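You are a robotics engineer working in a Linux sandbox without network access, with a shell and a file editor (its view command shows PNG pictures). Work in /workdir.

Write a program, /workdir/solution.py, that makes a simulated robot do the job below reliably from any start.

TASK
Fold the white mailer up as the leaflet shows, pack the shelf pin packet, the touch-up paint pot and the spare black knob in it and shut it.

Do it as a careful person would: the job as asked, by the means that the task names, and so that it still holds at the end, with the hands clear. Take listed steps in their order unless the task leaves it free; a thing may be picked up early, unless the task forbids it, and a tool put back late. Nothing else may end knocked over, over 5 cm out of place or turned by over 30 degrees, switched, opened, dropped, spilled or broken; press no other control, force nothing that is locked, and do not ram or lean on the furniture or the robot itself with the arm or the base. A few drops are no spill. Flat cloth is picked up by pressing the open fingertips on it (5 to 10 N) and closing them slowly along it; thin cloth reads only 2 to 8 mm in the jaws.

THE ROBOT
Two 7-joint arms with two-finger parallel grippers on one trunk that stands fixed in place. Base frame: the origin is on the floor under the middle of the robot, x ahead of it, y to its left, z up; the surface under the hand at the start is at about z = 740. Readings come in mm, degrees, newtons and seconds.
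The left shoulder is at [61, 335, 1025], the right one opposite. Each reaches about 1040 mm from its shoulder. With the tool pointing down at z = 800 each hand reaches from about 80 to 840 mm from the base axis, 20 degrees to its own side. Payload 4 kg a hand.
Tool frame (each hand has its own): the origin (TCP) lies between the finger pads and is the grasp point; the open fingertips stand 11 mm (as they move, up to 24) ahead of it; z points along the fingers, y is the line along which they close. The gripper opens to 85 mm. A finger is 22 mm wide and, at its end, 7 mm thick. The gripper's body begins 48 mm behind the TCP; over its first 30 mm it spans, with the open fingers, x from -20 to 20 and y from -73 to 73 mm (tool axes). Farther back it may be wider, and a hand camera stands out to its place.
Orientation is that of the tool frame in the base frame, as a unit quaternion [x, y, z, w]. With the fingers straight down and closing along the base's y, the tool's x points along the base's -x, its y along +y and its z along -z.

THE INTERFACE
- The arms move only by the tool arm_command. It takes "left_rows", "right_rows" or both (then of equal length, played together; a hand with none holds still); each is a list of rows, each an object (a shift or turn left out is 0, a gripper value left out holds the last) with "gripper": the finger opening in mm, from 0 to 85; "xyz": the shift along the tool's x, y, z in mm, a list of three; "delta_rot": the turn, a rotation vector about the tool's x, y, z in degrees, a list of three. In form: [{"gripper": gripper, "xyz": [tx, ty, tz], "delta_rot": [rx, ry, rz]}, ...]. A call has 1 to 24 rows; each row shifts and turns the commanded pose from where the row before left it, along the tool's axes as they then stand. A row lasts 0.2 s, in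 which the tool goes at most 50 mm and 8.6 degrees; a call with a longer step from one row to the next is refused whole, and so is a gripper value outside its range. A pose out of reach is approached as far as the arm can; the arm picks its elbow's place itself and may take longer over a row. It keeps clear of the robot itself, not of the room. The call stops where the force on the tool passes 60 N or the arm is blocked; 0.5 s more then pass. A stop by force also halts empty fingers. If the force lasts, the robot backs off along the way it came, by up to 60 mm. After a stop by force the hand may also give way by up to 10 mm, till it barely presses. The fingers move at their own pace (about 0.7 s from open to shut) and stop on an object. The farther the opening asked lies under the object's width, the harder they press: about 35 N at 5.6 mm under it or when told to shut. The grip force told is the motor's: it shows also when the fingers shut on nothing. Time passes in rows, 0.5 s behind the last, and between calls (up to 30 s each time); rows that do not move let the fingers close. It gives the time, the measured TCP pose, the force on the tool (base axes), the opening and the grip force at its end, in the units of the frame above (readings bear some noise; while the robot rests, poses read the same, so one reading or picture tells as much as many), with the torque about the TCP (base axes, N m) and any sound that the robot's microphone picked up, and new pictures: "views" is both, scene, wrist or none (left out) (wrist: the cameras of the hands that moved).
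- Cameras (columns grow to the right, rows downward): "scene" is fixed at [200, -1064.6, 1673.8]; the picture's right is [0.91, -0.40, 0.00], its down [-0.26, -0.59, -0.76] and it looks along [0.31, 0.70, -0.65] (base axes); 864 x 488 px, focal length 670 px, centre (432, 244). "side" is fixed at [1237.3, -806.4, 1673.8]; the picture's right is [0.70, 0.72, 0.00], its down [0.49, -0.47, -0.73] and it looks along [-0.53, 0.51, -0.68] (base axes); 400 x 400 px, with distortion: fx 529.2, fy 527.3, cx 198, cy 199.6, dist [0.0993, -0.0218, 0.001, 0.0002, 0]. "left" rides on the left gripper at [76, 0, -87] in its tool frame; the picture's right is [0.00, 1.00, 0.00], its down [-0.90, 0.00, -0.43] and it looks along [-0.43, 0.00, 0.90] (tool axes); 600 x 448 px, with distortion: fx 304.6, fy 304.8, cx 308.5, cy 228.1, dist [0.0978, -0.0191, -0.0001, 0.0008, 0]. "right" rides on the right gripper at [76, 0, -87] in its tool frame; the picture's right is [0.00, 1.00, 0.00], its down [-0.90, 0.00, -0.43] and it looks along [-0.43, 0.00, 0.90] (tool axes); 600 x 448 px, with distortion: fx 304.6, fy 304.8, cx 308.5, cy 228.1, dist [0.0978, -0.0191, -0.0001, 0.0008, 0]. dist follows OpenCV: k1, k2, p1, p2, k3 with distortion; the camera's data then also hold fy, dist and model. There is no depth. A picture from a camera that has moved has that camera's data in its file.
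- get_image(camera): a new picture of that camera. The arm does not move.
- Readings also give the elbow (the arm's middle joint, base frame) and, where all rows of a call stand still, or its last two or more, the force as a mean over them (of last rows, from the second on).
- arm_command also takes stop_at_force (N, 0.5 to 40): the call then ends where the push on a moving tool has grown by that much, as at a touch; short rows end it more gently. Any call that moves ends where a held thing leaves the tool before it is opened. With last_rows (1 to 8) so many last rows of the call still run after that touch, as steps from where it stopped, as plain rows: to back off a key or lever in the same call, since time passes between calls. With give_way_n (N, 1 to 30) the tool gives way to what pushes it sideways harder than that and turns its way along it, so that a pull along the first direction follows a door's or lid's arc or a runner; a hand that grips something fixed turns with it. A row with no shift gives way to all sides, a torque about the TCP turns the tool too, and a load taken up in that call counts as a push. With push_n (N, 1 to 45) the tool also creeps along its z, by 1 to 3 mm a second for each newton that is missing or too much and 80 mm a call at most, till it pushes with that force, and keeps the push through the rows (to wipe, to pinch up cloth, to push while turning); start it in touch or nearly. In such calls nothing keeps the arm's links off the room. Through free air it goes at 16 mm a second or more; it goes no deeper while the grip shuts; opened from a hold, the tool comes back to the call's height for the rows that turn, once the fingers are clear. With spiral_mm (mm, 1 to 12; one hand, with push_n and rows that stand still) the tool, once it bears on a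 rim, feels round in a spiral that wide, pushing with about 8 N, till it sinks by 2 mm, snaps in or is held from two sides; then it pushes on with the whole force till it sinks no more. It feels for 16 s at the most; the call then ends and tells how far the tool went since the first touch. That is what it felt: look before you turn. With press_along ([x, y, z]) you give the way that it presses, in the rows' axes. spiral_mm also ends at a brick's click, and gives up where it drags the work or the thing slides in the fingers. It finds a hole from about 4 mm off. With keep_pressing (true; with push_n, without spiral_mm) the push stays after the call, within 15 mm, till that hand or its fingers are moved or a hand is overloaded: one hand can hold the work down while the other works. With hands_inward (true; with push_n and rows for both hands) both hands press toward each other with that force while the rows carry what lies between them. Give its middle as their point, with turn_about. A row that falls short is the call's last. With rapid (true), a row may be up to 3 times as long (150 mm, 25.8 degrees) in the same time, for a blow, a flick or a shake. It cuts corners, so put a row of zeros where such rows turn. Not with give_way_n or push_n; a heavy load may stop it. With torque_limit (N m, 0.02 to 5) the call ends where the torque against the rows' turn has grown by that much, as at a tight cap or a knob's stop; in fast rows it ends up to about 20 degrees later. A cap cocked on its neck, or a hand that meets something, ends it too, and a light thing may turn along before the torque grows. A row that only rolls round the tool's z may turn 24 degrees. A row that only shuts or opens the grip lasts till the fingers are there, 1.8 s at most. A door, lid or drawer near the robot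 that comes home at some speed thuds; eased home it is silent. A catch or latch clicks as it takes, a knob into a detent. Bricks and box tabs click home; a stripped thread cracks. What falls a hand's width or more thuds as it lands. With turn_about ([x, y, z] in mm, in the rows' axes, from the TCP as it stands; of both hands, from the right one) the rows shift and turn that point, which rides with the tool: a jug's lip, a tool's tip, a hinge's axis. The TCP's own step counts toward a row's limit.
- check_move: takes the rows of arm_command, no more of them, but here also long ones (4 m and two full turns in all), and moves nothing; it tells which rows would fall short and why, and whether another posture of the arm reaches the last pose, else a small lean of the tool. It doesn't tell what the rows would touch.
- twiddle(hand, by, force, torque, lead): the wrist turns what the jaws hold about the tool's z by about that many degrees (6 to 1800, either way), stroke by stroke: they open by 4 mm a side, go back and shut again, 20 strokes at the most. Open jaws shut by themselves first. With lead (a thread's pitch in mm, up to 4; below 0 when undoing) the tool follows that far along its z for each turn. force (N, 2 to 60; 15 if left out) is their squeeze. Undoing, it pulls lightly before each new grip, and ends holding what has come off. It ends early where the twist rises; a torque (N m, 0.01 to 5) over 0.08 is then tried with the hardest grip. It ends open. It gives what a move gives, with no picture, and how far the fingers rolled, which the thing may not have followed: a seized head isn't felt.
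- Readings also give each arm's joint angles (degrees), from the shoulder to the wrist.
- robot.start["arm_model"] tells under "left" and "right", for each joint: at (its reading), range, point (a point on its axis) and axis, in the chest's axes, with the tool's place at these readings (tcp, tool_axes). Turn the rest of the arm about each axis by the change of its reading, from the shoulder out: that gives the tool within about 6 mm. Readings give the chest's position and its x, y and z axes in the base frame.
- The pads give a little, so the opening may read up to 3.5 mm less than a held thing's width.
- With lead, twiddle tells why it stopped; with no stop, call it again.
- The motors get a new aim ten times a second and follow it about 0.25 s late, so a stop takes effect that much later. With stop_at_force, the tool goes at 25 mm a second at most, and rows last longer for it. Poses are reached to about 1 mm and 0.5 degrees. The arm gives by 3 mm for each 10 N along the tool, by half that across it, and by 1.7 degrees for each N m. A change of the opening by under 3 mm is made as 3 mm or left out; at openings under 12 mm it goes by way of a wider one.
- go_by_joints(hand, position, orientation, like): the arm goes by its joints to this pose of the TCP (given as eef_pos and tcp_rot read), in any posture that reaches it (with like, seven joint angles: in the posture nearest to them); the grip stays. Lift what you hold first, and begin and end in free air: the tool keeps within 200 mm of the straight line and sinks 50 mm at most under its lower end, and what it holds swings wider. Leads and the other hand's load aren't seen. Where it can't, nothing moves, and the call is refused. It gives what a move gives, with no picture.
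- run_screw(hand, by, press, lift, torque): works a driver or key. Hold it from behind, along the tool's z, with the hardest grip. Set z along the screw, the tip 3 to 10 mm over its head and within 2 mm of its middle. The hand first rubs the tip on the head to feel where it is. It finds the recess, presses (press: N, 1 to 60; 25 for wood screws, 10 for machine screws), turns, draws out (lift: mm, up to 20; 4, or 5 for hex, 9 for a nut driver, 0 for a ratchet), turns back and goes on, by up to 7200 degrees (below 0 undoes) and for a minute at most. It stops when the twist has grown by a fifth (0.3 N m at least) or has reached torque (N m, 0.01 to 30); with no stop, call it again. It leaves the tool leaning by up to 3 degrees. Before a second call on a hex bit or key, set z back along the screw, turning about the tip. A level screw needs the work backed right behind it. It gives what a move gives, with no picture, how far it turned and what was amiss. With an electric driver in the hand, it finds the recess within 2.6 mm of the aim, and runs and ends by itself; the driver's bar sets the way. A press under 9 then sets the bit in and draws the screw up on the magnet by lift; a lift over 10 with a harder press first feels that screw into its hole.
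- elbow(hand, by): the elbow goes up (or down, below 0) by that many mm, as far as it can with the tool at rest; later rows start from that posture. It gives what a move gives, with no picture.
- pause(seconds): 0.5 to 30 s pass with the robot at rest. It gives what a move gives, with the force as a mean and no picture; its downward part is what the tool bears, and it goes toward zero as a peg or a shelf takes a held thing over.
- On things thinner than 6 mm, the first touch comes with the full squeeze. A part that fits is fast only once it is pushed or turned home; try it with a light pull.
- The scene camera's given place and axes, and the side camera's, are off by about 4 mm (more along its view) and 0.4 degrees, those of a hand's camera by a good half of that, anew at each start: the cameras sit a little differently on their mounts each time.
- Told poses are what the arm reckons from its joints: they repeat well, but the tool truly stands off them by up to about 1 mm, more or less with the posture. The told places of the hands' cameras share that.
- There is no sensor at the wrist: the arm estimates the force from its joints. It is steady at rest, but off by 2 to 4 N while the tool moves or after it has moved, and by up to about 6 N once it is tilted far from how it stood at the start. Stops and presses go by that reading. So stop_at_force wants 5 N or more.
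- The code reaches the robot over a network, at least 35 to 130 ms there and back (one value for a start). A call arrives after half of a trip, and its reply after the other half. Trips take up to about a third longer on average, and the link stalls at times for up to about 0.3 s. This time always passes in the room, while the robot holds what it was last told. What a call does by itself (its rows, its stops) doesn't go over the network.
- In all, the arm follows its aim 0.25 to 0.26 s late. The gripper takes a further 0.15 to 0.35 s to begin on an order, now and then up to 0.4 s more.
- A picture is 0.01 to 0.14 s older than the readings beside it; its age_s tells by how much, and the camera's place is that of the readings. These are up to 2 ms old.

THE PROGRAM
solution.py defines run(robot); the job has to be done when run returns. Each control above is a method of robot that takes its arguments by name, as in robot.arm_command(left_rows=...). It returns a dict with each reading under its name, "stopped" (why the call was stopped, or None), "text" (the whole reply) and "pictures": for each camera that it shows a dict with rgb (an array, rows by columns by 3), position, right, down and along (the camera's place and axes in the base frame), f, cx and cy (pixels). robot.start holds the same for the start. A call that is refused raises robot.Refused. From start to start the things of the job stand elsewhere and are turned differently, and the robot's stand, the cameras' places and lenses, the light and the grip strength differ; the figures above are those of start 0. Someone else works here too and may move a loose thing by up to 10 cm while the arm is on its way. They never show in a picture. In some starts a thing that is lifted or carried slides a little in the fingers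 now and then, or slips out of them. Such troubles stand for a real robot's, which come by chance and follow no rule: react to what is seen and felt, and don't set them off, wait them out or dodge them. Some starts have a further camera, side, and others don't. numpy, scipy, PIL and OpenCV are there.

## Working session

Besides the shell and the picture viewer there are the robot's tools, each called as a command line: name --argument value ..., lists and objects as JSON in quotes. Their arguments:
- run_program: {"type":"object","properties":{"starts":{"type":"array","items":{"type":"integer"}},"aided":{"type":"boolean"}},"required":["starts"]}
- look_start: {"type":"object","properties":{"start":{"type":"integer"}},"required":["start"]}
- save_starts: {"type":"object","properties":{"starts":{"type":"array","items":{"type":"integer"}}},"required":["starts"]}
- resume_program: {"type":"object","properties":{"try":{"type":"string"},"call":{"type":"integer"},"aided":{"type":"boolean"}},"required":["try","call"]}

Start 0 reads:
time: 0.0
left_eef_pos: [446.7, 109.7, 1049.6]
left_tcp_rot: [-0.001, 1.0, 0.0, 0.0]
left_force: [0.0, 0.0, 0.0]
left_ft_torque: [0.0, 0.0, 0.0]
left_gripper_width: 85.1
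left_gripper_force: 0.1
left_joint angles: [8.1, 22.2, -31.9, 81.7, 11.7, 79.4, 139.7]
left_elbow: [215.1, 314.0, 1416.1]
right_eef_pos: [420.8, -344.1, 1080.4]
right_tcp_rot: [0.0, 1.0, 0.0, 0.0]
right_force: [0.0, 0.0, 0.0]
right_ft_torque: [0.0, 0.0, 0.0]
right_gripper_width: 85.1
right_gripper_force: 0.0
right_joint angles: [117.1, -37.6, 77.1, 94.2, 36.7, 94.4, 140.0]
right_elbow: [184.0, -548.8, 1362.2]
chest position: [0.1, 0.1, 1024.7]
chest axes: [[1.0, 0.0004, 0.0], [-0.0004, 1.0, 0.0], [0.0, 0.0, 1.0]]
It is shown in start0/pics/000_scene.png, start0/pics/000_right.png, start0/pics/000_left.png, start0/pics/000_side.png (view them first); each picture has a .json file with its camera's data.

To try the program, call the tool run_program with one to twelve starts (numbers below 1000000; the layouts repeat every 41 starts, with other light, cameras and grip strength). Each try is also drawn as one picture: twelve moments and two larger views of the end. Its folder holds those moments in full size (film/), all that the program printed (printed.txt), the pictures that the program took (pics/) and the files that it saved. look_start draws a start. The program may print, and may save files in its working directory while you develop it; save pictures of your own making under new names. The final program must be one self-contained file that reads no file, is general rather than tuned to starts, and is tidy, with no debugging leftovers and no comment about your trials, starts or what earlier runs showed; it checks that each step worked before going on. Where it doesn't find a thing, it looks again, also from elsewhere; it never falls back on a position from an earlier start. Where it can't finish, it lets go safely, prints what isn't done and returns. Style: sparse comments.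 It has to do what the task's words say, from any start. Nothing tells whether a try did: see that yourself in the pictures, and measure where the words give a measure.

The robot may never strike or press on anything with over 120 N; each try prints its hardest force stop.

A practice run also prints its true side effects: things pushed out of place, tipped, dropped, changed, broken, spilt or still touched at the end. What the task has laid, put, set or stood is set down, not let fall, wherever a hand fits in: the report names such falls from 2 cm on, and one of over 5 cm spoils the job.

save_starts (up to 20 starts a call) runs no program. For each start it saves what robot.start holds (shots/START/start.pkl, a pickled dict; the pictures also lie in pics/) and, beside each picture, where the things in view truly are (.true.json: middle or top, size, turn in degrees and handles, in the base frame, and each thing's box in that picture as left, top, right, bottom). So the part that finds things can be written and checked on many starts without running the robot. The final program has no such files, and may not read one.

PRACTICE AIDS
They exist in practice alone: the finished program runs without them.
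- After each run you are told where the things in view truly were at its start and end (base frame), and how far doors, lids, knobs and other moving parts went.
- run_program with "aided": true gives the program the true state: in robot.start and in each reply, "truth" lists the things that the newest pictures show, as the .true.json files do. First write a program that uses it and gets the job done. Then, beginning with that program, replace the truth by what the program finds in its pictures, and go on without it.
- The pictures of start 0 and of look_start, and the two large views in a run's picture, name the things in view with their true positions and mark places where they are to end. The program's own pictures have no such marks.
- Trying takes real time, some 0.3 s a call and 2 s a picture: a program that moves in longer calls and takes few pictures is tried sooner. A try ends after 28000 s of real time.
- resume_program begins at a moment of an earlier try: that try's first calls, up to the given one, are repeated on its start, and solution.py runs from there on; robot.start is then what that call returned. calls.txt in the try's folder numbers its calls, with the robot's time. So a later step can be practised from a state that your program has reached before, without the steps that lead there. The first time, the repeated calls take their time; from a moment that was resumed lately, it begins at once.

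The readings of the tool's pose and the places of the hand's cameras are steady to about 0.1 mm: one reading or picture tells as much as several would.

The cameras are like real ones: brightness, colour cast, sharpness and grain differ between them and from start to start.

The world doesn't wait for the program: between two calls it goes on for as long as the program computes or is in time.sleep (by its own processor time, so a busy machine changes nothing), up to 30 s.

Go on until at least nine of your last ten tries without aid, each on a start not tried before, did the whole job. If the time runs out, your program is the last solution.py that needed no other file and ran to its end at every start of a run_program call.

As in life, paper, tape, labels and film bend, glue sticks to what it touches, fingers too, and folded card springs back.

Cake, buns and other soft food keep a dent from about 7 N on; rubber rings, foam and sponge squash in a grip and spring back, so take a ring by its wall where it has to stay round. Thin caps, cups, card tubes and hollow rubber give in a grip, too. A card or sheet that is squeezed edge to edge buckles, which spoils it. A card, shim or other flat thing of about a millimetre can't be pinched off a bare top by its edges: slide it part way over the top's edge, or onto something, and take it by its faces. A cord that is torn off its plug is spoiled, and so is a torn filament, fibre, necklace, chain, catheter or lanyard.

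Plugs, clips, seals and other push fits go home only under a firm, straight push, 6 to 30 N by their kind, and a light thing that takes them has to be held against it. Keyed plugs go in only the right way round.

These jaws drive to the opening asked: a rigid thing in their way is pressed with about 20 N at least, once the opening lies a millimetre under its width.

```bash
cd /workdir; ls -laR . | head -100; nproc; free -g; python3 -c "import numpy, scipy, cv2, PIL; print(numpy.__version__, scipy.__version__, cv2.__version__, PIL.__version__)"; python3 --version
```

```text
.:
total 16
drwxr-xr-x  4 agent agent 4096 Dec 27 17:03 .
drwxr-xr-x 22 root  root  4096 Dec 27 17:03 ..
drwxr-xr-x  2 agent agent 4096 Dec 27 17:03 pics
drwxr-xr-x  3 agent agent 4096 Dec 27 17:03 start0

./pics:
total 8
drwxr-xr-x 2 agent agent 4096 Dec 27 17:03 .
drwxr-xr-x 4 agent agent 4096 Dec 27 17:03 ..

./start0:
total 12
drwxr-xr-x 3 agent agent 4096 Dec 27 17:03 .
drwxr-xr-x 4 agent agent 4096 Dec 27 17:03 ..
drwxr-xr-x 2 agent agent 4096 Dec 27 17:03 pics

./start0/pics:
total 1668
drwxr-xr-x 2 agent agent   4096 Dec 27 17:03 .
drwxr-xr-x 3 agent agent   4096 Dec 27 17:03 ..
-rw-r--r-- 1 agent agent    271 Jan  1  1970 000_left.json
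-rw-r--r-- 1 agent agent 325708 Jan  1  1970 000_left.png
-rw-r--r-- 1 agent agent    271 Jan  1  1970 000_right.json
-rw-r--r-- 1 agent agent 391134 Jan  1  1970 000_right.png
-rw-r--r-- 1 agent agent    196 Jan  1  1970 000_scene.json
-rw-r--r-- 1 agent agent 689434 Jan  1  1970 000_scene.png
-rw-r--r-- 1 agent agent    272 Jan  1  1970 000_side.json
-rw-r--r-- 1 agent agent 269383 Jan  1  1970 000_side.png
2
               total        used        free      shared  buff/cache   available
Mem:               3           0           3           0           0           3
Swap:              0           0           0
2.3.5 1.16.1 4.12.0 12.3.0
Python 3.13.15
```

View /workdir/start0/pics/000_scene.png

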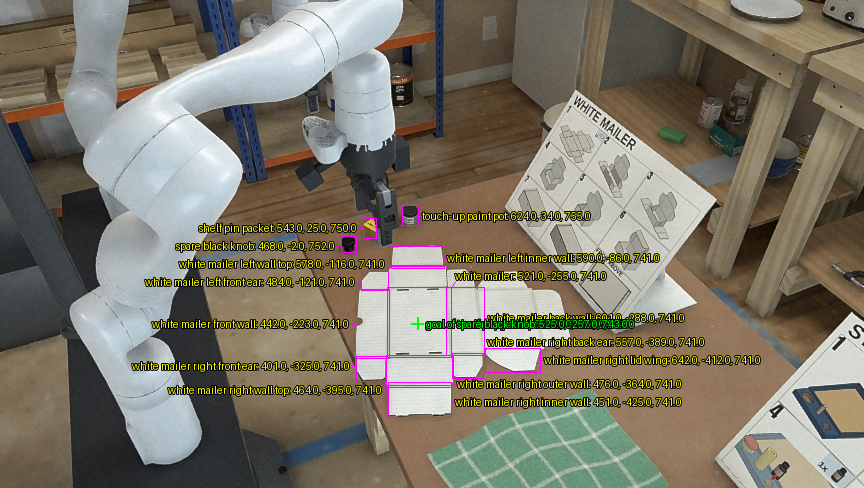

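View /workdir/start0/pics/000_left.png

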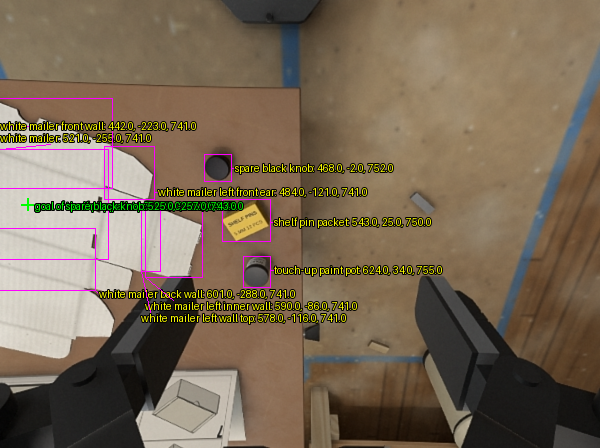

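View /workdir/start0/pics/000_right.png

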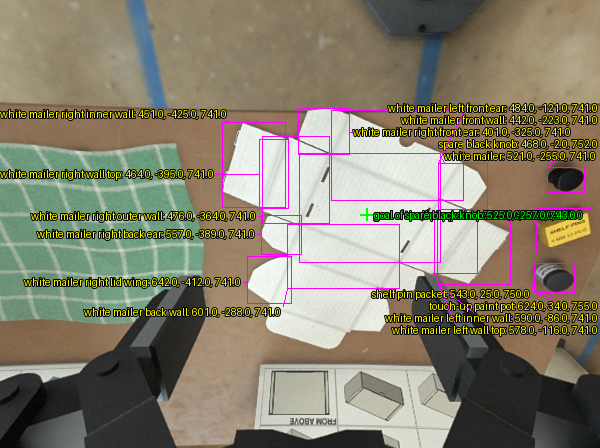

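View /workdir/start0/pics/000_side.png

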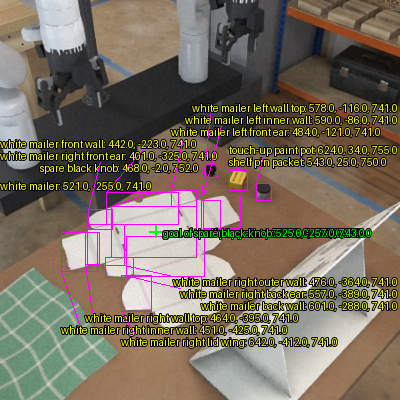

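save_starts --starts '[0,1,2,3,4,5,6,7,8,9,10,11,12,13,14,15,16,17,18,19]'

```text
shots/0: start.pkl, pics/000_scene.true.json, pics/000_right.true.json, pics/000_left.true.json, pics/000_side.true.json
shots/1: start.pkl, pics/000_scene.true.json, pics/000_right.true.json, pics/000_left.true.json, pics/000_side.true.json
shots/2: start.pkl, pics/000_scene.true.json, pics/000_right.true.json, pics/000_left.true.json, pics/000_side.true.json
shots/3: start.pkl, pics/000_scene.true.json, pics/000_right.true.json, pics/000_left.true.json, pics/000_side.true.json
shots/4: start.pkl, pics/000_scene.true.json, pics/000_right.true.json, pics/000_left.true.json, pics/000_side.true.json
shots/5: start.pkl, pics/000_scene.true.json, pics/000_right.true.json, pics/000_left.true.json, pics/000_side.true.json
shots/6: start.pkl, pics/000_scene.true.json, pics/000_right.true.json, pics/000_left.true.json, pics/000_side.true.json
shots/7: start.pkl, pics/000_scene.true.json, pics/000_right.true.json, pics/000_left.true.json, pics/000_side.true.json
shots/8: start.pkl, pics/000_scene.true.json, pics/000_right.true.json, pics/000_left.true.json, pics/000_side.true.json
shots/9: start.pkl, pics/000_scene.true.json, pics/000_right.true.json, pics/000_left.true.json, pics/000_side.true.json
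shots/10: start.pkl, pics/000_scene.true.json, pics/000_right.true.json, pics/000_left.true.json, pics/000_side.true.json
shots/11: start.pkl, pics/000_scene.true.json, pics/000_right.true.json, pics/000_left.true.json, pics/000_side.true.json
shots/12: start.pkl, pics/000_scene.true.json, pics/000_right.true.json, pics/000_left.true.json, pics/000_side.true.json
shots/13: start.pkl, pics/000_scene.true.json, pics/000_right.true.json, pics/000_left.true.json, pics/000_side.true.json
shots/14: start.pkl, pics/000_scene.true.json, pics/000_right.true.json, pics/000_left.true.json, pics/000_side.true.json
shots/15: start.pkl, pics/000_scene.true.json, pics/000_right.true.json, pics/000_left.true.json, pics/000_side.true.json
shots/16: start.pkl, pics/000_scene.true.json, pics/000_right.true.json, pics/000_left.true.json, pics/000_side.true.json
shots/17: start.pkl, pics/000_scene.true.json, pics/000_right.true.json, pics/000_left.true.json, pics/000_side.true.json
shots/18: start.pkl, pics/000_scene.true.json, pics/000_right.true.json, pics/000_left.true.json, pics/000_side.true.json
shots/19: start.pkl, pics/000_scene.true.json, pics/000_right.true.json, pics/000_left.true.json, pics/000_side.true.json
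```

```bash
cd /workdir; cat start0/pics/*.json; ls -R shots | head -40
```

```text
{"position": [371.7, 109.2, 1135.9], "right": [-0.0009, 1.0, 0.0007], "down": [0.9029, 0.0005, 0.4299], "along": [0.4299, 0.001, -0.9029], "f": 304.6, "cx": 308.5, "cy": 228.1, "fy": 304.8, "dist": [0.0978, -0.0191, -0.0001, 0.0008, 0], "model": "radial", "age_s": 0.025}{"position": [346.0, -344.0, 1169.0], "right": [0.0006, 1.0, 0.0006], "down": [0.9024, -0.0008, 0.431], "along": [0.431, 0.0004, -0.9024], "f": 304.6, "cx": 308.5, "cy": 228.1, "fy": 304.8, "dist": [0.0978, -0.0191, -0.0001, 0.0008, 0], "model": "radial", "age_s": 0.054}{"position": [200.0, -1064.6, 1673.8], "right": [0.9148, -0.404, 0.0], "down": [-0.2609, -0.5908, -0.7635], "along": [0.3085, 0.6984, -0.6458], "f": 670.4, "cx": 432.0, "cy": 244.0, "age_s": 0.04}{"position": [1237.3, -806.4, 1673.8], "right": [0.6982, 0.7159, 0.0], "down": [0.486, -0.474, -0.7342], "along": [-0.5256, 0.5126, -0.6789], "f": 529.2, "cx": 198.0, "cy": 199.6, "fy": 527.3, "dist": [0.0993, -0.0218, 0.001, 0.0002, 0], "model": "radial", "age_s": 0.033}shots:
0
1
10
11
12
13
14
15
16
17
18
19
2
3
4
5
6
7
8
9

shots/0:
pics
start.pkl

shots/0/pics:
000_left.json
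000_left.png
000_left.true.json
000_right.json
000_right.png
000_right.true.json
000_scene.json
000_scene.png
000_scene.true.json
000_side.json
000_side.png
000_side.true.json
```

```bash
cd /workdir; cat shots/0/pics/000_scene.true.json; echo; python3 -c "
import pickle
d=pickle.load(open('shots/0/start.pkl','rb'))
for k,v in d.items():
    if k=='pictures':
        for c,p in v.items(): print(c,{a:(b if a!='rgb' else b.shape) for a,b in p.items()})
    else: print(k,repr(v))
"
```

```text
{"time_s": 0.0, "things": [{"name": "white mailer", "centre": [521.0, -255.0, 741.0], "size": [176.0, 113.0, 3.0], "yaw": -112.0, "tilt": 0, "foot_top_z": [740.0, 743.0], "box": [387, 287, 451, 357]}, {"name": "shelf pin packet", "centre": [543.0, 25.0, 750.0], "size": [52.0, 36.0, 20.0], "yaw": 117.0, "tilt": 0, "foot_top_z": [740.0, 760.0], "box": [363, 218, 376, 238]}, {"name": "white mailer inside", "top": [525.0, -257.0, 743.0], "size": [132.0, 86.0], "yaw": -112.0}, {"name": "touch-up paint pot", "centre": [624.0, 34.0, 755.0], "size": [36.0, 36.0, 30.0], "yaw": -65.0, "tilt": 0, "foot_top_z": [740.0, 770.0], "box": [402, 205, 418, 225]}, {"name": "spare black knob", "centre": [468.0, -2.0, 752.0], "size": [30.0, 30.0, 25.0], "yaw": -15.0, "tilt": 0, "foot_top_z": [740.0, 765.0], "box": [341, 236, 356, 252]}, {"name": "white mailer right front ear", "centre": [401.0, -325.0, 741.0], "handles": [[397.0, -344.0, 741.0]], "moves": "turns", "axis": [-0.92, 0.38, 0.0], "pivot": [408.0, -301.0, 741.0], "now": -0.0, "shut_open": [90.0, 0.0], "box": [356, 356, 386, 381]}, {"name": "white mailer right outer wall", "centre": [476.0, -364.0, 741.0], "moves": "turns", "axis": [-0.92, 0.38, 0.0], "pivot": [487.0, -337.0, 741.0], "now": -0.0, "shut_open": [90.0, 0.0], "box": [386, 355, 453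, 385]}, {"name": "white mailer right wall top", "centre": [464.0, -395.0, 741.0], "moves": "turns", "axis": [-0.92, 0.38, 0.0], "pivot": [465.0, -392.0, 741.0], "now": 0.0, "shut_open": [90.0, 0.0], "box": [388, 382, 451, 387]}, {"name": "white mailer right inner wall", "centre": [451.0, -425.0, 741.0], "handles": [[443.0, -444.0, 741.0]], "moves": "turns", "axis": [-0.92, 0.38, 0.0], "pivot": [462.0, -398.0, 741.0], "now": 0.0, "shut_open": [90.0, 0.0], "box": [388, 385, 451, 417]}, {"name": "white mailer front wall", "centre": [442.0, -223.0, 741.0], "moves": "turns", "axis": [0.38, 0.92, 0.0], "pivot": [469.0, -234.0, 741.0], "now": 0.0, "shut_open": [90.0, 0.0], "box": [355, 289, 389, 358]}, {"name": "white mailer right back ear", "centre": [557.0, -389.0, 741.0], "handles": [[546.0, -406.0, 741.0]], "moves": "turns", "axis": [-0.92, 0.38, 0.0], "pivot": [569.0, -367.0, 741.0], "now": 0.0, "shut_open": [90.0, 0.0], "box": [452, 353, 483, 378]}, {"name": "white mailer left front ear", "centre": [484.0, -121.0, 741.0], "handles": [[495.0, -105.0, 741.0]], "moves": "turns", "axis": [0.92, -0.38, 0.0], "pivot": [473.0, -144.0, 741.0], "now": -0.0, "shut_open": [90.0, 0.0], "box": [361, 271, 388, 290]}, {"name": "white mailer back wall", "centre": [601.0, -288.0, 741.0], "moves": "turns", "axis": [-0.38, -0.92, 0.0], "pivot": [573.0, -277.0, 741.0], "now": -0.0, "shut_open": [90.0, 0.0], "box": [446, 287, 484, 355]}, {"name": "white mailer left inner wall", "centre": [590.0, -86.0, 741.0], "handles": [[599.0, -66.0, 741.0]], "moves": "turns", "axis": [0.92, -0.38, 0.0], "pivot": [579.0, -113.0, 741.0], "now": 0.0, "shut_open": [90.0, 0.0], "box": [391, 246, 443, 266]}, {"name": "white mailer left wall top", "centre": [578.0, -116.0, 741.0], "moves": "turns", "axis": [0.92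, -0.38, 0.0], "pivot": [577.0, -119.0, 741.0], "now": 0.0, "shut_open": [90.0, 0.0], "box": [391, 265, 444, 268]}, {"name": "white mailer right lid wing", "centre": [642.0, -412.0, 741.0], "handles": [[645.0, -435.0, 741.0]], "moves": "turns", "axis": [-0.92, 0.38, 0.0], "pivot": [648.0, -391.0, 741.0], "now": 0.0, "shut_open": [90.0, 0.0], "box": [485, 348, 540, 372]}]}
stopped None
text 'time: 0.0\nleft_eef_pos: [446.7, 109.7, 1049.6]\nleft_tcp_rot: [-0.001, 1.0, 0.0, 0.0]\nleft_force: [0.0, 0.0, 0.0]\nleft_ft_torque: [0.0, 0.0, 0.0]\nleft_gripper_width: 85.1\nleft_gripper_force: 0.1\nleft_joint angles: [8.1, 22.2, -31.9, 81.7, 11.7, 79.4, 139.7]\nleft_elbow: [215.1, 314.0, 1416.1]\nright_eef_pos: [420.8, -344.1, 1080.4]\nright_tcp_rot: [0.0, 1.0, 0.0, 0.0]\nright_force: [0.0, 0.0, 0.0]\nright_ft_torque: [0.0, 0.0, 0.0]\nright_gripper_width: 85.1\nright_gripper_force: 0.0\nright_joint angles: [117.1, -37.6, 77.1, 94.2, 36.7, 94.4, 140.0]\nright_elbow: [184.0, -548.8, 1362.2]\nchest position: [0.1, 0.1, 1024.7]\nchest axes: [[1.0, 0.0004, 0.0], [-0.0004, 1.0, 0.0], [0.0, 0.0, 1.0]]'
time 0.0
left_eef_pos [446.7, 109.7, 1049.6]
left_tcp_rot [-0.001, 1.0, 0.0, 0.0]
left_force [0.0, 0.0, 0.0]
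left_ft_torque [0.0, 0.0, 0.0]
left_gripper_width 85.1
left_gripper_force 0.1
left_joint angles [8.1, 22.2, -31.9, 81.7, 11.7, 79.4, 139.7]
left_elbow [215.1, 314.0, 1416.1]
right_eef_pos [420.8, -344.1, 1080.4]
right_tcp_rot [0.0, 1.0, 0.0, 0.0]
right_force [0.0, 0.0, 0.0]
right_ft_torque [0.0, 0.0, 0.0]
right_gripper_width 85.1
right_gripper_force 0.0
right_joint angles [117.1, -37.6, 77.1, 94.2, 36.7, 94.4, 140.0]
right_elbow [184.0, -548.8, 1362.2]
chest position [0.1, 0.1, 1024.7]
chest axes [[1.0, 0.0004, 0.0], [-0.0004, 1.0, 0.0], [0.0, 0.0, 1.0]]
scene {'position': array([  200. , -1064.6,  1673.8]), 'right': array([ 0.9148, -0.404 ,  0.    ]), 'down': array([-0.2609, -0.5908, -0.7635]), 'along': array([ 0.3085,  0.6984, -0.6458]), 'f': 670.4, 'cx': 432.0, 'cy': 244.0, 'age_s': 0.04, 'rgb': (488, 864, 3)}
right {'position': array([ 346., -344., 1169.]), 'right': array([6.e-04, 1.e+00, 6.e-04]), 'down': array([ 9.024e-01, -8.000e-04,  4.310e-01]), 'along': array([ 4.310e-01,  4.000e-04, -9.024e-01]), 'f': 304.6, 'cx': 308.5, 'cy': 228.1, 'fy': 304.8, 'dist': array([ 0.0978, -0.0191, -0.0001,  0.0008,  0.    ]), 'model': 'radial', 'age_s': 0.054, 'rgb': (448, 600, 3)}
left {'position': array([ 371.7,  109.2, 1135.9]), 'right': array([-9.e-04,  1.e+00,  7.e-04]), 'down': array([9.029e-01, 5.000e-04, 4.299e-01]), 'along': array([ 0.4299,  0.001 , -0.9029]), 'f': 304.6, 'cx': 308.5, 'cy': 228.1, 'fy': 304.8, 'dist': array([ 0.0978, -0.0191, -0.0001,  0.0008,  0.    ]), 'model': 'radial', 'age_s': 0.025, 'rgb': (448, 600, 3)}
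side {'position': array([1237.3, -806.4, 1673.8]), 'right': array([0.6982, 0.7159, 0.    ]), 'down': array([ 0.486 , -0.474 , -0.7342]), 'along': array([-0.5256,  0.5126, -0.6789]), 'f': 529.2, 'cx': 198.0, 'cy': 199.6, 'fy': 527.3, 'dist': array([ 0.0993, -0.0218,  0.001 ,  0.0002,  0.    ]), 'model': 'radial', 'age_s': 0.033, 'rgb': (400, 400, 3)}
arm_model {'left': {'at': [8.11, 22.19, -31.9, 81.71, 11.7, 79.43, 139.7], 'range': [[-175.0, 175.0], [-126.0, 126.0], [-175.0, 175.0], [2.0, 145.0], [-175.0, 175.0], [-117.0, 117.0], [-175.0, 175.0]], 'point': [[60.0, 330.0, -128.4], [60.8, 335.3, 0.0], [140.3, 330.4, 194.8], [215.1, 314.3, 390.9], [367.6, 177.0, 353.8], [447.0, 109.6, 334.4], [446.8, 109.5, 166.9]], 'axis': [[0.0, 0.0, -1.0], [0.1411, 0.99, 0.0], [0.3738, -0.0533, 0.926], [0.6042, 0.7715, -0.1995], [0.7503, -0.6351, -0.1838], [0.6461, 0.7633, -0.0002], [-0.0004, 0.0001, -1.0]], 'slides': [False, False, False, False, False, False, False], 'tcp': [446.7, 109.5, 24.9], 'tool_axes': [[-1.0, -0.001, 0.0004], [-0.001, 1.0, 0.0001], [-0.0004, 0.0001, -1.0]]}, 'right': {'at': [117.13, -37.61, 77.12, 94.25, 36.67, 94.39, 140.04], 'range': [[-175.0, 175.0], [-126.0, 126.0], [-175.0, 175.0], [2.0, 145.0], [-175.0, 175.0], [-117.0, 117.0], [-175.0, 175.0]], 'point': [[60.0, -330.0, -128.4], [64.8, -327.5, 0.0], [129.0, -438.9, 166.7], [184.1, -549.4, 337.1], [339.8, -412.2, 357.0], [420.7, -344.3, 365.1], [420.7, -344.2, 197.6]], 'axis': [[0.0, 0.0, 1.0], [-0.8899, -0.4561, 0.0], [-0.2783, 0.5431, -0.7922], [-0.5505, 0.5857, 0.5949], [-0.7643, -0.6403, -0.077], [-0.6421, 0.7666, -0.0006], [-0.0007, 0.0002, 1.0]], 'slides': [False, False, False, False, False, False, False], 'tcp': [420.8, -344.2, 55.6], 'tool_axes': [[-1.0, 0.0002, -0.0007], [0.0002, 1.0, -0.0002], [0.0007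, -0.0002, -1.0]]}}
```

View /workdir/shots/0/pics/000_scene.png

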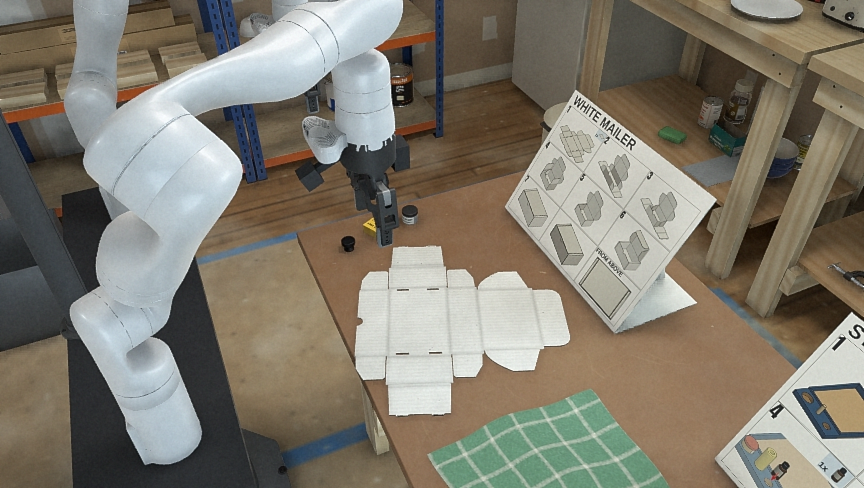

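View /workdir/shots/0/pics/000_right.png

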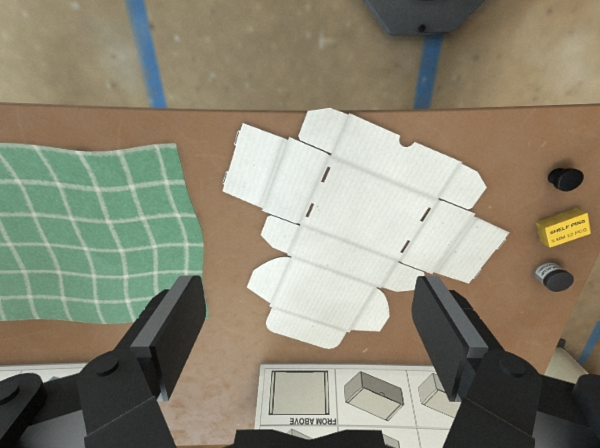

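save_starts --starts '[20,21,22,23,24,25,26,27,28,29,30]'

```text
shots/20: start.pkl, pics/000_scene.true.json, pics/000_right.true.json, pics/000_left.true.json, pics/000_side.true.json
shots/21: start.pkl, pics/000_scene.true.json, pics/000_right.true.json, pics/000_left.true.json, pics/000_side.true.json
shots/22: start.pkl, pics/000_scene.true.json, pics/000_right.true.json, pics/000_left.true.json, pics/000_side.true.json
shots/23: start.pkl, pics/000_scene.true.json, pics/000_right.true.json, pics/000_left.true.json, pics/000_side.true.json
shots/24: start.pkl, pics/000_scene.true.json, pics/000_right.true.json, pics/000_left.true.json, pics/000_side.true.json
shots/25: start.pkl, pics/000_scene.true.json, pics/000_right.true.json, pics/000_left.true.json, pics/000_side.true.json
shots/26: start.pkl, pics/000_scene.true.json, pics/000_right.true.json, pics/000_left.true.json, pics/000_side.true.json
shots/27: start.pkl, pics/000_scene.true.json, pics/000_right.true.json, pics/000_left.true.json, pics/000_side.true.json
shots/28: start.pkl, pics/000_scene.true.json, pics/000_right.true.json, pics/000_left.true.json, pics/000_side.true.json
shots/29: start.pkl, pics/000_scene.true.json, pics/000_right.true.json, pics/000_left.true.json, pics/000_side.true.json
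shots/30: start.pkl, pics/000_scene.true.json, pics/000_right.true.json, pics/000_left.true.json, pics/000_side.true.json
```

```bash
cd /workdir; mkdir -p tmp; cat > mont.py <<'E'
import sys
from PIL import Image, ImageDraw
def mont(files,out,cols=3,scale=1.0,labels=None):
    ims=[Image.open(f).convert('RGB') if isinstance(f,str) else Image.fromarray(f) for f in files]
    ims=[i.resize((int(i.width*scale),int(i.height*scale)),Image.LANCZOS) for i in ims]
    w=max(i.width for i in ims);h=max(i.height for i in ims)
    rows=(len(ims)+cols-1)//cols
    M=Image.new('RGB',(w*cols,h*rows))
    for k,i in enumerate(ims):
        M.paste(i,(k%cols*w,k//cols*h))
        ImageDraw.Draw(M).text((k%cols*w+3,k//cols*h+3),labels[k] if labels else (files[k][-30:] if isinstance(files[k],str) else str(k)),fill=(255,255,0))
    M.save(out)
if __name__=='__main__':
    mont(sys.argv[4:],sys.argv[1],int(sys.argv[2]),float(sys.argv[3]))
E
python3 mont.py tmp/m.png 3 0.75 shots/{1,2,3,4,5,6,7,8,9,10,11,12}/pics/000_scene.png
```

```text
(no output)
```

View /workdir/tmp/m.png

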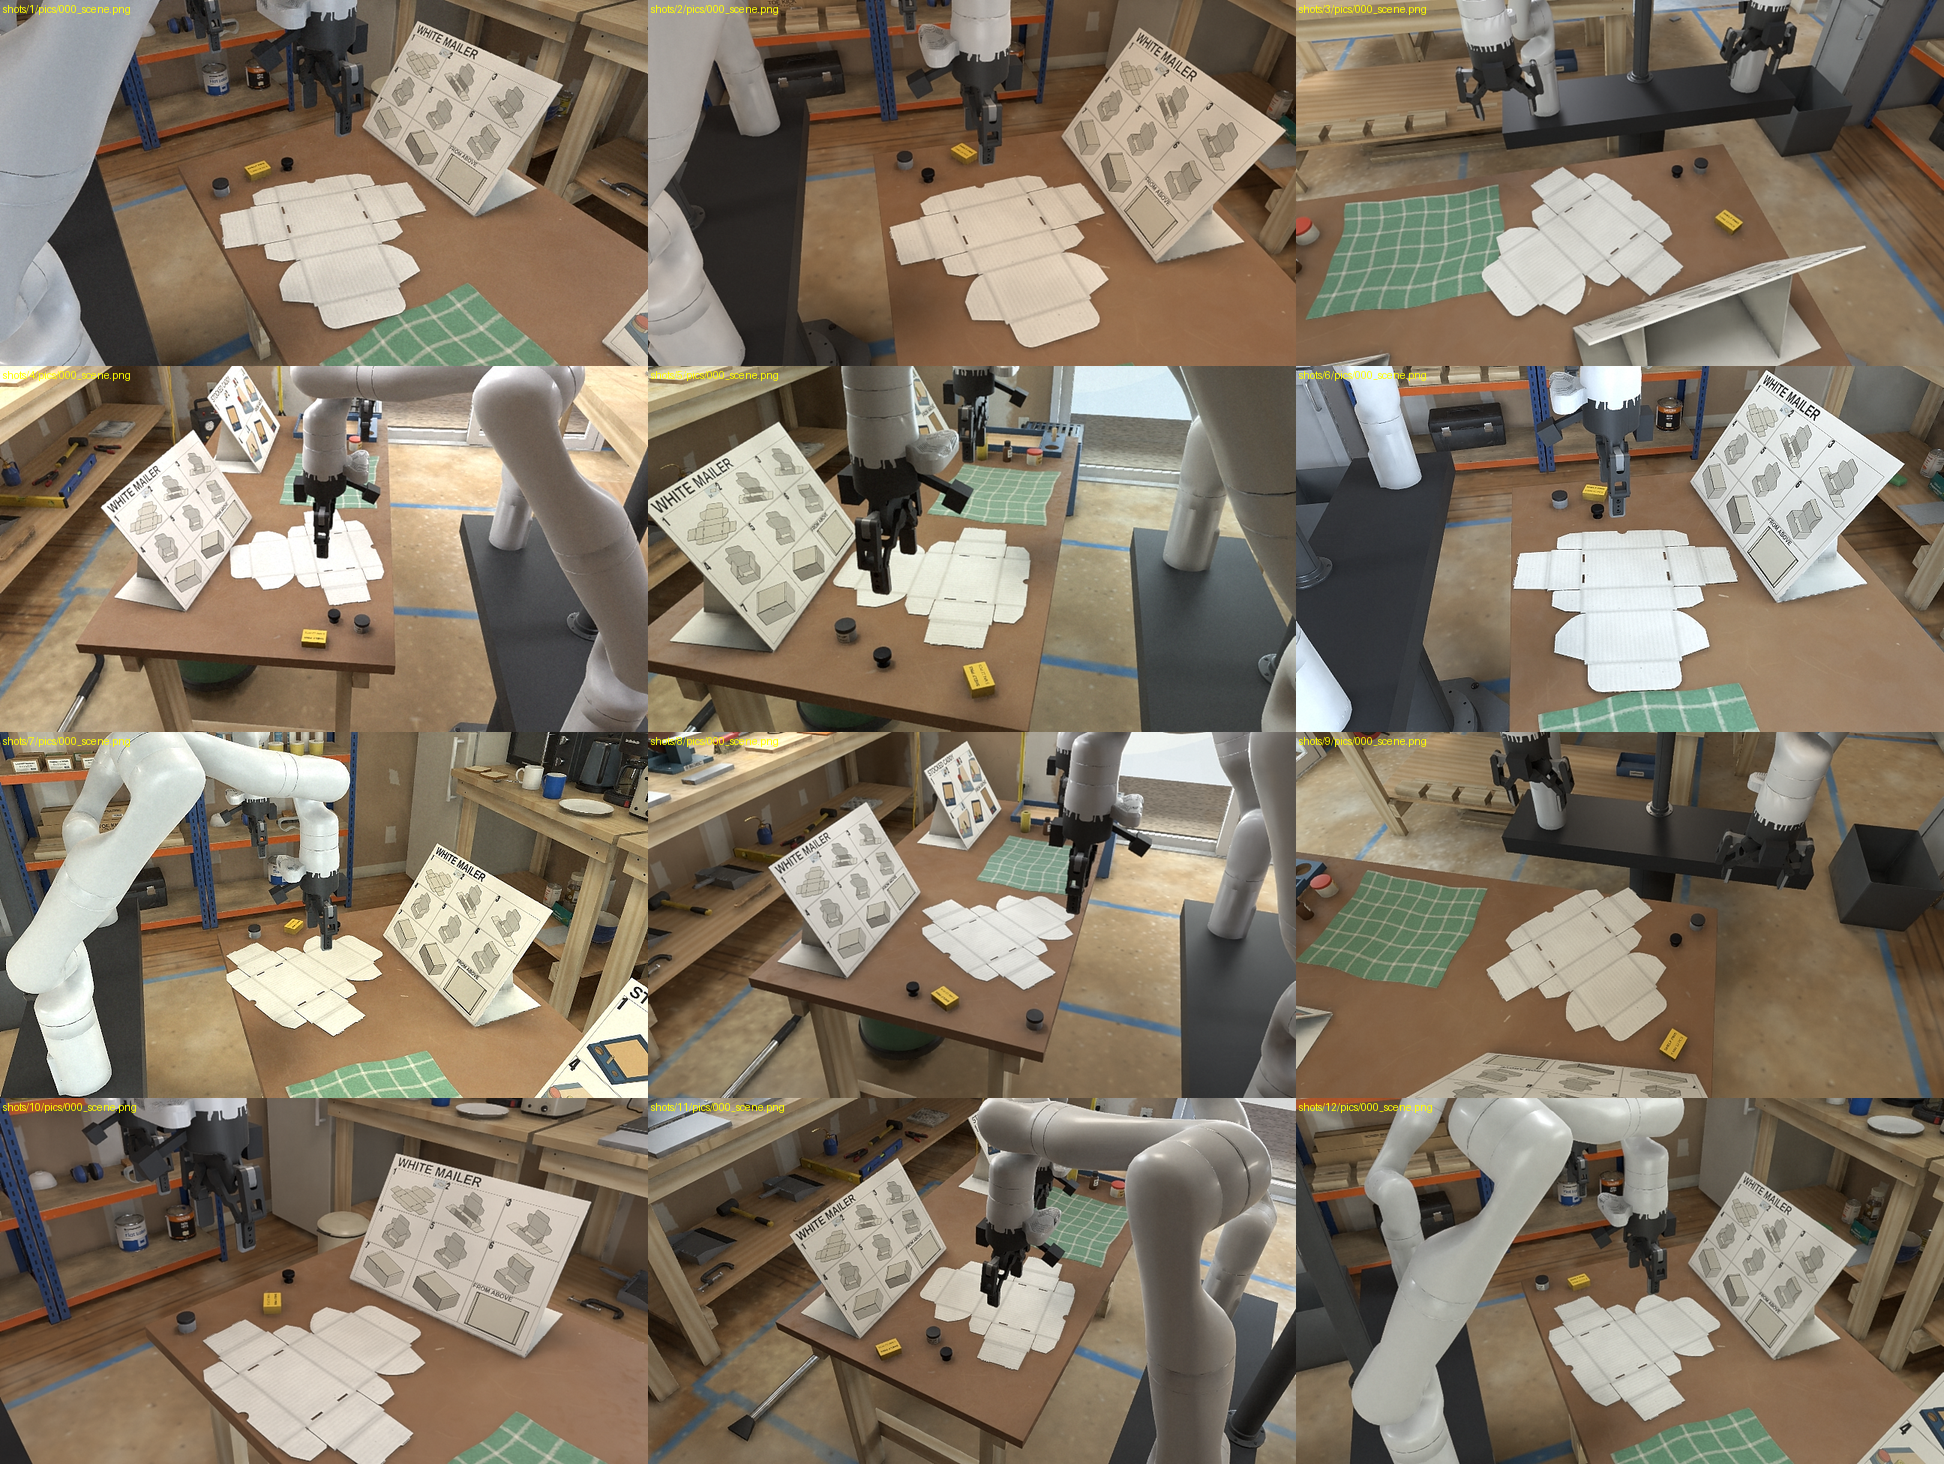

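```bash
cd /workdir; cat > tab.py <<'E'
import json,glob,pickle,numpy as np
names={}
for s in range(31):
    T={}
    for f in glob.glob(f'shots/{s}/pics/*.true.json'):
        for t in json.load(open(f))['things']: T[t['name']]=t
    d=pickle.load(open(f'shots/{s}/start.pkl','rb'))
    m=T['white mailer']
    c=np.array(m['centre'][:2])
    b=T.get('white mailer back wall'); 
    lid=None
    if b: v=np.array(b['pivot'][:2])-c; lid=round(np.degrees(np.arctan2(v[1],v[0])))
    print(s,m['centre'],m['size'],m['yaw'],'lid dir',lid,[ (T[n]['centre'][:2],T[n]['size']) if n in T else None for n in('shelf pin packet','touch-up paint pot','spare black knob')],list(d['pictures']))
    for n in T: names[n]=names.get(n,0)+1
print(names)
E
python3 tab.py
```

```text
0 [521.0, -255.0, 741.0] [176.0, 113.0, 3.0] -112.0 lid dir -23 [([543.0, 25.0], [52.0, 36.0, 20.0]), ([624.0, 34.0], [36.0, 36.0, 30.0]), ([468.0, -2.0], [30.0, 30.0, 25.0])] ['scene', 'right', 'left', 'side']
1 [550.0, -132.0, 742.0] [176.0, 113.0, 3.0] 165.0 lid dir -105 [([486.0, 66.0], [52.0, 36.0, 20.0]), ([388.0, 43.0], [36.0, 36.0, 30.0]), ([555.0, 51.0], [30.0, 30.0, 25.0])] ['scene', 'right', 'left', 'side']
2 [562.0, -134.0, 741.0] [176.0, 113.0, 3.0] -174.0 lid dir -84 [([538.0, 90.0], [52.0, 36.0, 20.0]), ([400.0, 88.0], [36.0, 36.0, 30.0]), ([443.0, 25.0], [30.0, 30.0, 25.0])] ['scene', 'right', 'left', 'side']
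3 [547.0, -239.0, 742.0] [176.0, 113.0, 3.0] -148.0 lid dir -59 [([611.0, 51.0], [52.0, 36.0, 20.0]), ([421.0, 49.0], [36.0, 36.0, 30.0]), ([428.0, -17.0], [30.0, 30.0, 25.0])] ['scene', 'right', 'left', 'side']
4 [540.0, -238.0, 741.0] [176.0, 113.0, 3.0] -75.0 lid dir None [([557.0, 98.0], [52.0, 36.0, 20.0]), ([454.0, 49.0], [36.0, 36.0, 30.0]), ([519.0, 27.0], [30.0, 30.0, 25.0])] ['scene', 'right', 'left', 'side']
5 [496.0, -158.0, 741.0] [176.0, 113.0, 3.0] -85.0 lid dir 4 [([417.0, 128.0], [52.0, 36.0, 20.0]), ([665.0, 72.0], [36.0, 36.0, 30.0]), ([578.0, 119.0], [30.0, 30.0, 25.0])] ['scene', 'right', 'left', 'side']
6 [552.0, -84.0, 741.0] [176.0, 113.0, 3.0] 173.0 lid dir -97 [([526.0, 176.0], [52.0, 36.0, 20.0]), ([442.0, 155.0], [36.0, 36.0, 30.0]), ([522.0, 96.0], [30.0, 30.0, 25.0])] ['scene', 'right', 'left', 'side']
7 [517.0, -157.0, 741.0] [176.0, 113.0, 3.0] -66.0 lid dir 23 [([599.0, 99.0], [52.0, 36.0, 20.0]), ([482.0, 98.0], [36.0, 36.0, 30.0]), ([714.0, 56.0], [30.0, 30.0, 25.0])] ['scene', 'right', 'left', 'side']
8 [659.0, -74.0, 741.0] [176.0, 113.0, 3.0] 146.0 lid dir -123 [([665.0, 178.0], [52.0, 36.0, 20.0]), ([465.0, 183.0], [36.0, 36.0, 30.0]), ([742.0, 176.0], [30.0, 30.0, 25.0])] ['scene', 'right', 'left', 'side']
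9 [491.0, -149.0, 741.0] [176.0, 113.0, 3.0] -42.0 lid dir 47 [([715.0, 117.0], [52.0, 36.0, 20.0]), ([397.0, 147.0], [36.0, 36.0, 30.0]), ([460.0, 99.0], [30.0, 30.0, 25.0])] ['scene', 'right', 'left', 'side']
10 [553.0, -133.0, 741.0] [176.0, 113.0, 3.0] -87.0 lid dir 2 [([664.0, 83.0], [52.0, 36.0, 20.0]), ([491.0, 134.0], [36.0, 36.0, 30.0]), ([757.0, 144.0], [30.0, 30.0, 25.0])] ['scene', 'right', 'left', 'side']
11 [497.0, -114.0, 741.0] [176.0, 113.0, 3.0] -82.0 lid dir 8 [([713.0, 190.0], [52.0, 36.0, 20.0]), ([641.0, 102.0], [36.0, 36.0, 30.0]), ([583.0, 137.0], [30.0, 30.0, 25.0])] ['scene', 'right', 'left', 'side']
12 [473.0, -111.0, 741.0] [176.0, 113.0, 3.0] -79.0 lid dir 11 [([476.0, 164.0], [52.0, 36.0, 20.0]), ([380.0, 191.0], [36.0, 36.0, 30.0]), ([709.0, 188.0], [30.0, 30.0, 25.0])] ['scene', 'right', 'left', 'side']
13 [539.0, -255.0, 742.0] [176.0, 113.0, 3.0] -150.0 lid dir -60 [([444.0, -66.0], [52.0, 36.0, 20.0]), ([678.0, 30.0], [36.0, 36.0, 30.0]), ([499.0, 14.0], [30.0, 30.0, 25.0])] ['scene', 'right', 'left', 'side']
14 [483.0, -175.0, 741.0] [176.0, 113.0, 3.0] -66.0 lid dir 24 [([672.0, 40.0], [52.0, 36.0, 20.0]), ([540.0, 87.0], [36.0, 36.0, 30.0]), ([471.0, 123.0], [30.0, 30.0, 25.0])] ['scene', 'right', 'left', 'side']
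15 [604.0, -167.0, 741.0] [176.0, 113.0, 3.0] -22.0 lid dir 68 [([481.0, 112.0], [52.0, 36.0, 20.0]), ([748.0, 147.0], [36.0, 36.0, 30.0]), ([582.0, 145.0], [30.0, 30.0, 25.0])] ['scene', 'right', 'left', 'side']
16 [492.0, -115.0, 741.0] [176.0, 113.0, 3.0] -99.0 lid dir -8 [([487.0, 152.0], [52.0, 36.0, 20.0]), ([735.0, 50.0], [36.0, 36.0, 30.0]), ([630.0, 142.0], [30.0, 30.0, 25.0])] ['scene', 'right', 'left', 'side']
17 [612.0, -30.0, 741.0] [176.0, 113.0, 3.0] -180.0 lid dir -90 [([455.0, 154.0], [52.0, 36.0, 20.0]), ([424.0, 92.0], [36.0, 36.0, 30.0]), ([631.0, 155.0], [30.0, 30.0, 25.0])] ['scene', 'right', 'left', 'side']
18 [561.0, -133.0, 741.0] [176.0, 113.0, 3.0] -61.0 lid dir 30 [([654.0, 114.0], [52.0, 36.0, 20.0]), ([441.0, 112.0], [36.0, 36.0, 30.0]), ([588.0, 77.0], [30.0, 30.0, 25.0])] ['scene', 'right', 'left', 'side']
19 [569.0, -239.0, 742.0] [176.0, 113.0, 3.0] -166.0 lid dir -76 [([701.0, 44.0], [52.0, 36.0, 20.0]), ([486.0, 65.0], [36.0, 36.0, 30.0]), ([503.0, 11.0], [30.0, 30.0, 25.0])] ['scene', 'right', 'left', 'side']
20 [535.0, -126.0, 742.0] [176.0, 113.0, 3.0] 156.0 lid dir -114 [([500.0, 121.0], [52.0, 36.0, 20.0]), ([619.0, 157.0], [36.0, 36.0, 30.0]), ([429.0, 75.0], [30.0, 30.0, 25.0])] ['scene', 'right', 'left', 'side']
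21 [522.0, -139.0, 741.0] [176.0, 113.0, 3.0] 66.0 lid dir 156 [([572.0, 147.0], [52.0, 36.0, 20.0]), ([666.0, 126.0], [36.0, 36.0, 30.0]), ([473.0, 82.0], [30.0, 30.0, 25.0])] ['scene', 'right', 'left', 'side']
22 [536.0, -253.0, 741.0] [176.0, 113.0, 3.0] 42.0 lid dir 132 [([567.0, 62.0], [52.0, 36.0, 20.0]), ([443.0, 77.0], [36.0, 36.0, 30.0]), ([685.0, -21.0], [30.0, 30.0, 25.0])] ['scene', 'right', 'left', 'side']
23 [514.0, -261.0, 742.0] [176.0, 113.0, 3.0] -92.0 lid dir -3 [([682.0, 26.0], [52.0, 36.0, 20.0]), ([382.0, 34.0], [36.0, 36.0, 30.0]), ([600.0, 1.0], [30.0, 30.0, 25.0])] ['scene', 'right', 'left', 'side']
24 [579.0, -117.0, 741.0] [176.0, 113.0, 3.0] -139.0 lid dir -49 [([449.0, 45.0], [52.0, 36.0, 20.0]), ([431.0, 115.0], [36.0, 36.0, 30.0]), ([605.0, 122.0], [30.0, 30.0, 25.0])] ['scene', 'right', 'left', 'side']
25 [516.0, -168.0, 742.0] [176.0, 113.0, 3.0] -85.0 lid dir 5 [([547.0, 129.0], [52.0, 36.0, 20.0]), ([580.0, 201.0], [36.0, 36.0, 30.0]), ([631.0, 109.0], [30.0, 30.0, 25.0])] ['scene', 'right', 'left', 'side']
26 [592.0, -58.0, 741.0] [176.0, 113.0, 3.0] 155.0 lid dir -114 [([749.0, 85.0], [52.0, 36.0, 20.0]), ([448.0, 144.0], [36.0, 36.0, 30.0]), ([517.0, 142.0], [30.0, 30.0, 25.0])] ['scene', 'right', 'left', 'side']
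27 [521.0, -154.0, 741.0] [176.0, 113.0, 3.0] -93.0 lid dir -4 [([658.0, 115.0], [52.0, 36.0, 20.0]), ([490.0, 136.0], [36.0, 36.0, 30.0]), ([584.0, 87.0], [30.0, 30.0, 25.0])] ['scene', 'right', 'left', 'side']
28 [577.0, -229.0, 742.0] [176.0, 113.0, 3.0] 157.0 lid dir -113 [([391.0, 90.0], [52.0, 36.0, 20.0]), ([574.0, 28.0], [36.0, 36.0, 30.0]), ([414.0, 6.0], [30.0, 30.0, 25.0])] ['scene', 'right', 'left', 'side']
29 [491.0, -42.0, 741.0] [176.0, 113.0, 3.0] -84.0 lid dir 6 [([659.0, 163.0], [52.0, 36.0, 20.0]), ([411.0, 229.0], [36.0, 36.0, 30.0]), ([523.0, 223.0], [30.0, 30.0, 25.0])] ['scene', 'right', 'left', 'side']
30 [572.0, -114.0, 741.0] [176.0, 113.0, 3.0] -72.0 lid dir 17 [([595.0, 147.0], [52.0, 36.0, 20.0]), ([428.0, 121.0], [36.0, 36.0, 30.0]), ([788.0, 84.0], [30.0, 30.0, 25.0])] ['scene', 'right', 'left', 'side']
{'white mailer': 31, 'shelf pin packet': 31, 'white mailer inside': 31, 'touch-up paint pot': 31, 'spare black knob': 31, 'white mailer right front ear': 25, 'white mailer right outer wall': 29, 'white mailer right wall top': 28, 'white mailer right inner wall': 26, 'white mailer front wall': 24, 'white mailer right back ear': 28, 'white mailer left front ear': 13, 'white mailer back wall': 30, 'white mailer left inner wall': 16, 'white mailer left wall top': 15, 'white mailer right lid wing': 22, 'white mailer lid': 16, 'white mailer tuck flap': 12, 'white mailer left lid wing': 12, 'white mailer left back ear': 22, 'white mailer left outer wall': 22, 'green cloth': 1}
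```

```bash
cd /workdir; cat > lib.py <<'E'
import math
import numpy as np
import cv2
from scipy.spatial.transform import Rotation as Rot, Slerp

def unit(v):
    v=np.asarray(v,float); return v/np.linalg.norm(v)

def frame(z,y):
    z=unit(z); y=np.asarray(y,float); y=unit(y-z*(y@z))
    return np.column_stack([np.cross(y,z),y,z])

def project(cam,P):
    P=np.asarray(P,float)-cam['position']
    z=P@cam['along']; x=P@cam['right']/z; y=P@cam['down']/z
    d=cam.get('dist')
    if d is not None:
        r2=x*x+y*y; k=1+d[0]*r2+d[1]*r2*r2+d[4]*r2**3
        x,y=x*k+2*d[2]*x*y+d[3]*(r2+2*x*x), y*k+d[2]*(r2+2*y*y)+2*d[3]*x*y
    return np.stack([cam['cx']+cam['f']*x,cam['cy']+cam.get('fy',cam['f'])*y],-1)

class Bot:
    def __init__(s,robot):
        s.r=robot; s.last=robot.start
        s.p={h:np.array(s.last[h+'_eef_pos'],float) for h in('left','right')}
        s.R={h:Rot.from_quat(s.last[h+'_tcp_rot']).as_matrix() for h in('left','right')}
    def meas(s,h):
        return np.array(s.last[h+'_eef_pos'],float),Rot.from_quat(s.last[h+'_tcp_rot']).as_matrix()
    def sync(s,h):
        s.p[h],s.R[h]=s.meas(h)
    def rows(s,h,way,step=45,rstep=8):
        p,R=s.p[h],s.R[h]; out=[]
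        for w in way:
            q=np.asarray(w[0],float) if w[0] is not None else p; Q=w[1] if w[1] is not None else R
            g=w[2] if len(w)>2 else None
            rv=Rot.from_matrix(R.T@Q).as_rotvec()
            n=max(1,math.ceil(np.linalg.norm(q-p)/step),math.ceil(np.degrees(np.linalg.norm(rv))/rstep))
            d=(q-p)/n
            for i in range(n):
                row={'xyz':(R.T@d).tolist(),'delta_rot':np.degrees(rv/n).tolist()}
                if g is not None: row['gripper']=float(g)
                R=R@Rot.from_rotvec(rv/n).as_matrix(); p=p+d
                out.append((row,p,R))
        return out
    def move(s,left=None,right=None,step=45,rstep=8,**kw):
        plan={h:s.rows(h,w,step,rstep) for h,w in(('left',left),('right',right)) if w}
        n=max(len(v) for v in plan.values())
        for v in plan.values():
            while len(v)<n: v.append(({},v[-1][1],v[-1][2]))
        for i in range(0,n,24):
            s.last=s.r.arm_command(**{h+'_rows':[x[0] for x in v[i:i+24]] for h,v in plan.items()},**kw)
            for h,v in plan.items(): s.p[h],s.R[h]=v[i:i+24][-1][1:]
            if s.last['stopped']:
                print('STOPPED',s.last['stopped'])
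                for h in plan: s.sync(h)
                break
        return s.last
    def pic(s,c):
        return s.r.get_image(camera=c)['pictures'][c]
E
cat > solution.py <<'E'
import sys; sys.path.insert(0,'/workdir')
from lib import *
def camto(target,d,el,az):
    # camera looks at target from distance d, elevation el, heading az
    a=np.array([np.cos(np.radians(el))*np.cos(np.radians(az)),np.cos(np.radians(el))*np.sin(np.radians(az)),-np.sin(np.radians(el))])
    r=np.array([-np.sin(np.radians(az)),np.cos(np.radians(az)),0])
    dn=np.cross(a,r)
    C=np.column_stack([r,dn,a]); T=np.column_stack([[0,1,0],[-0.9026,0,-0.4305],[-0.4305,0,0.9026]])
    R=C@T.T
    return np.asarray(target)-a*d-R@np.array([76,0,-87.]),R
def run(robot):
    b=Bot(robot)
    print(robot.start['truth'] if 'truth' in robot.start else None)
    print([x for x in dir(robot) if not x.startswith('_')])
    p,R=camto([850,-180,880],330,40,0)
    print(p,R)
    r=b.move(right=[(p,R)],views='both'); print(r['text'])
    for y in (-280,-180,-80):
      for z,x in ((930,900),(830,830)):
        p,R=camto([x,y,z],230,40,0)
        r=b.move(right=[(p,R)],views='wrist'); print(r['right_eef_pos'],p)
    for t,el in (([521,-255,741],90),([470,-380,741],90),([680,-320,741],90),([560,-150,741],90)):
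        p,R=camto(t,200,el,0)
        r=b.move(right=[(p+[0,0,100],R),(p,R)],views='wrist'); print(r['right_eef_pos'],p)
E
```

```text
(no output)
```

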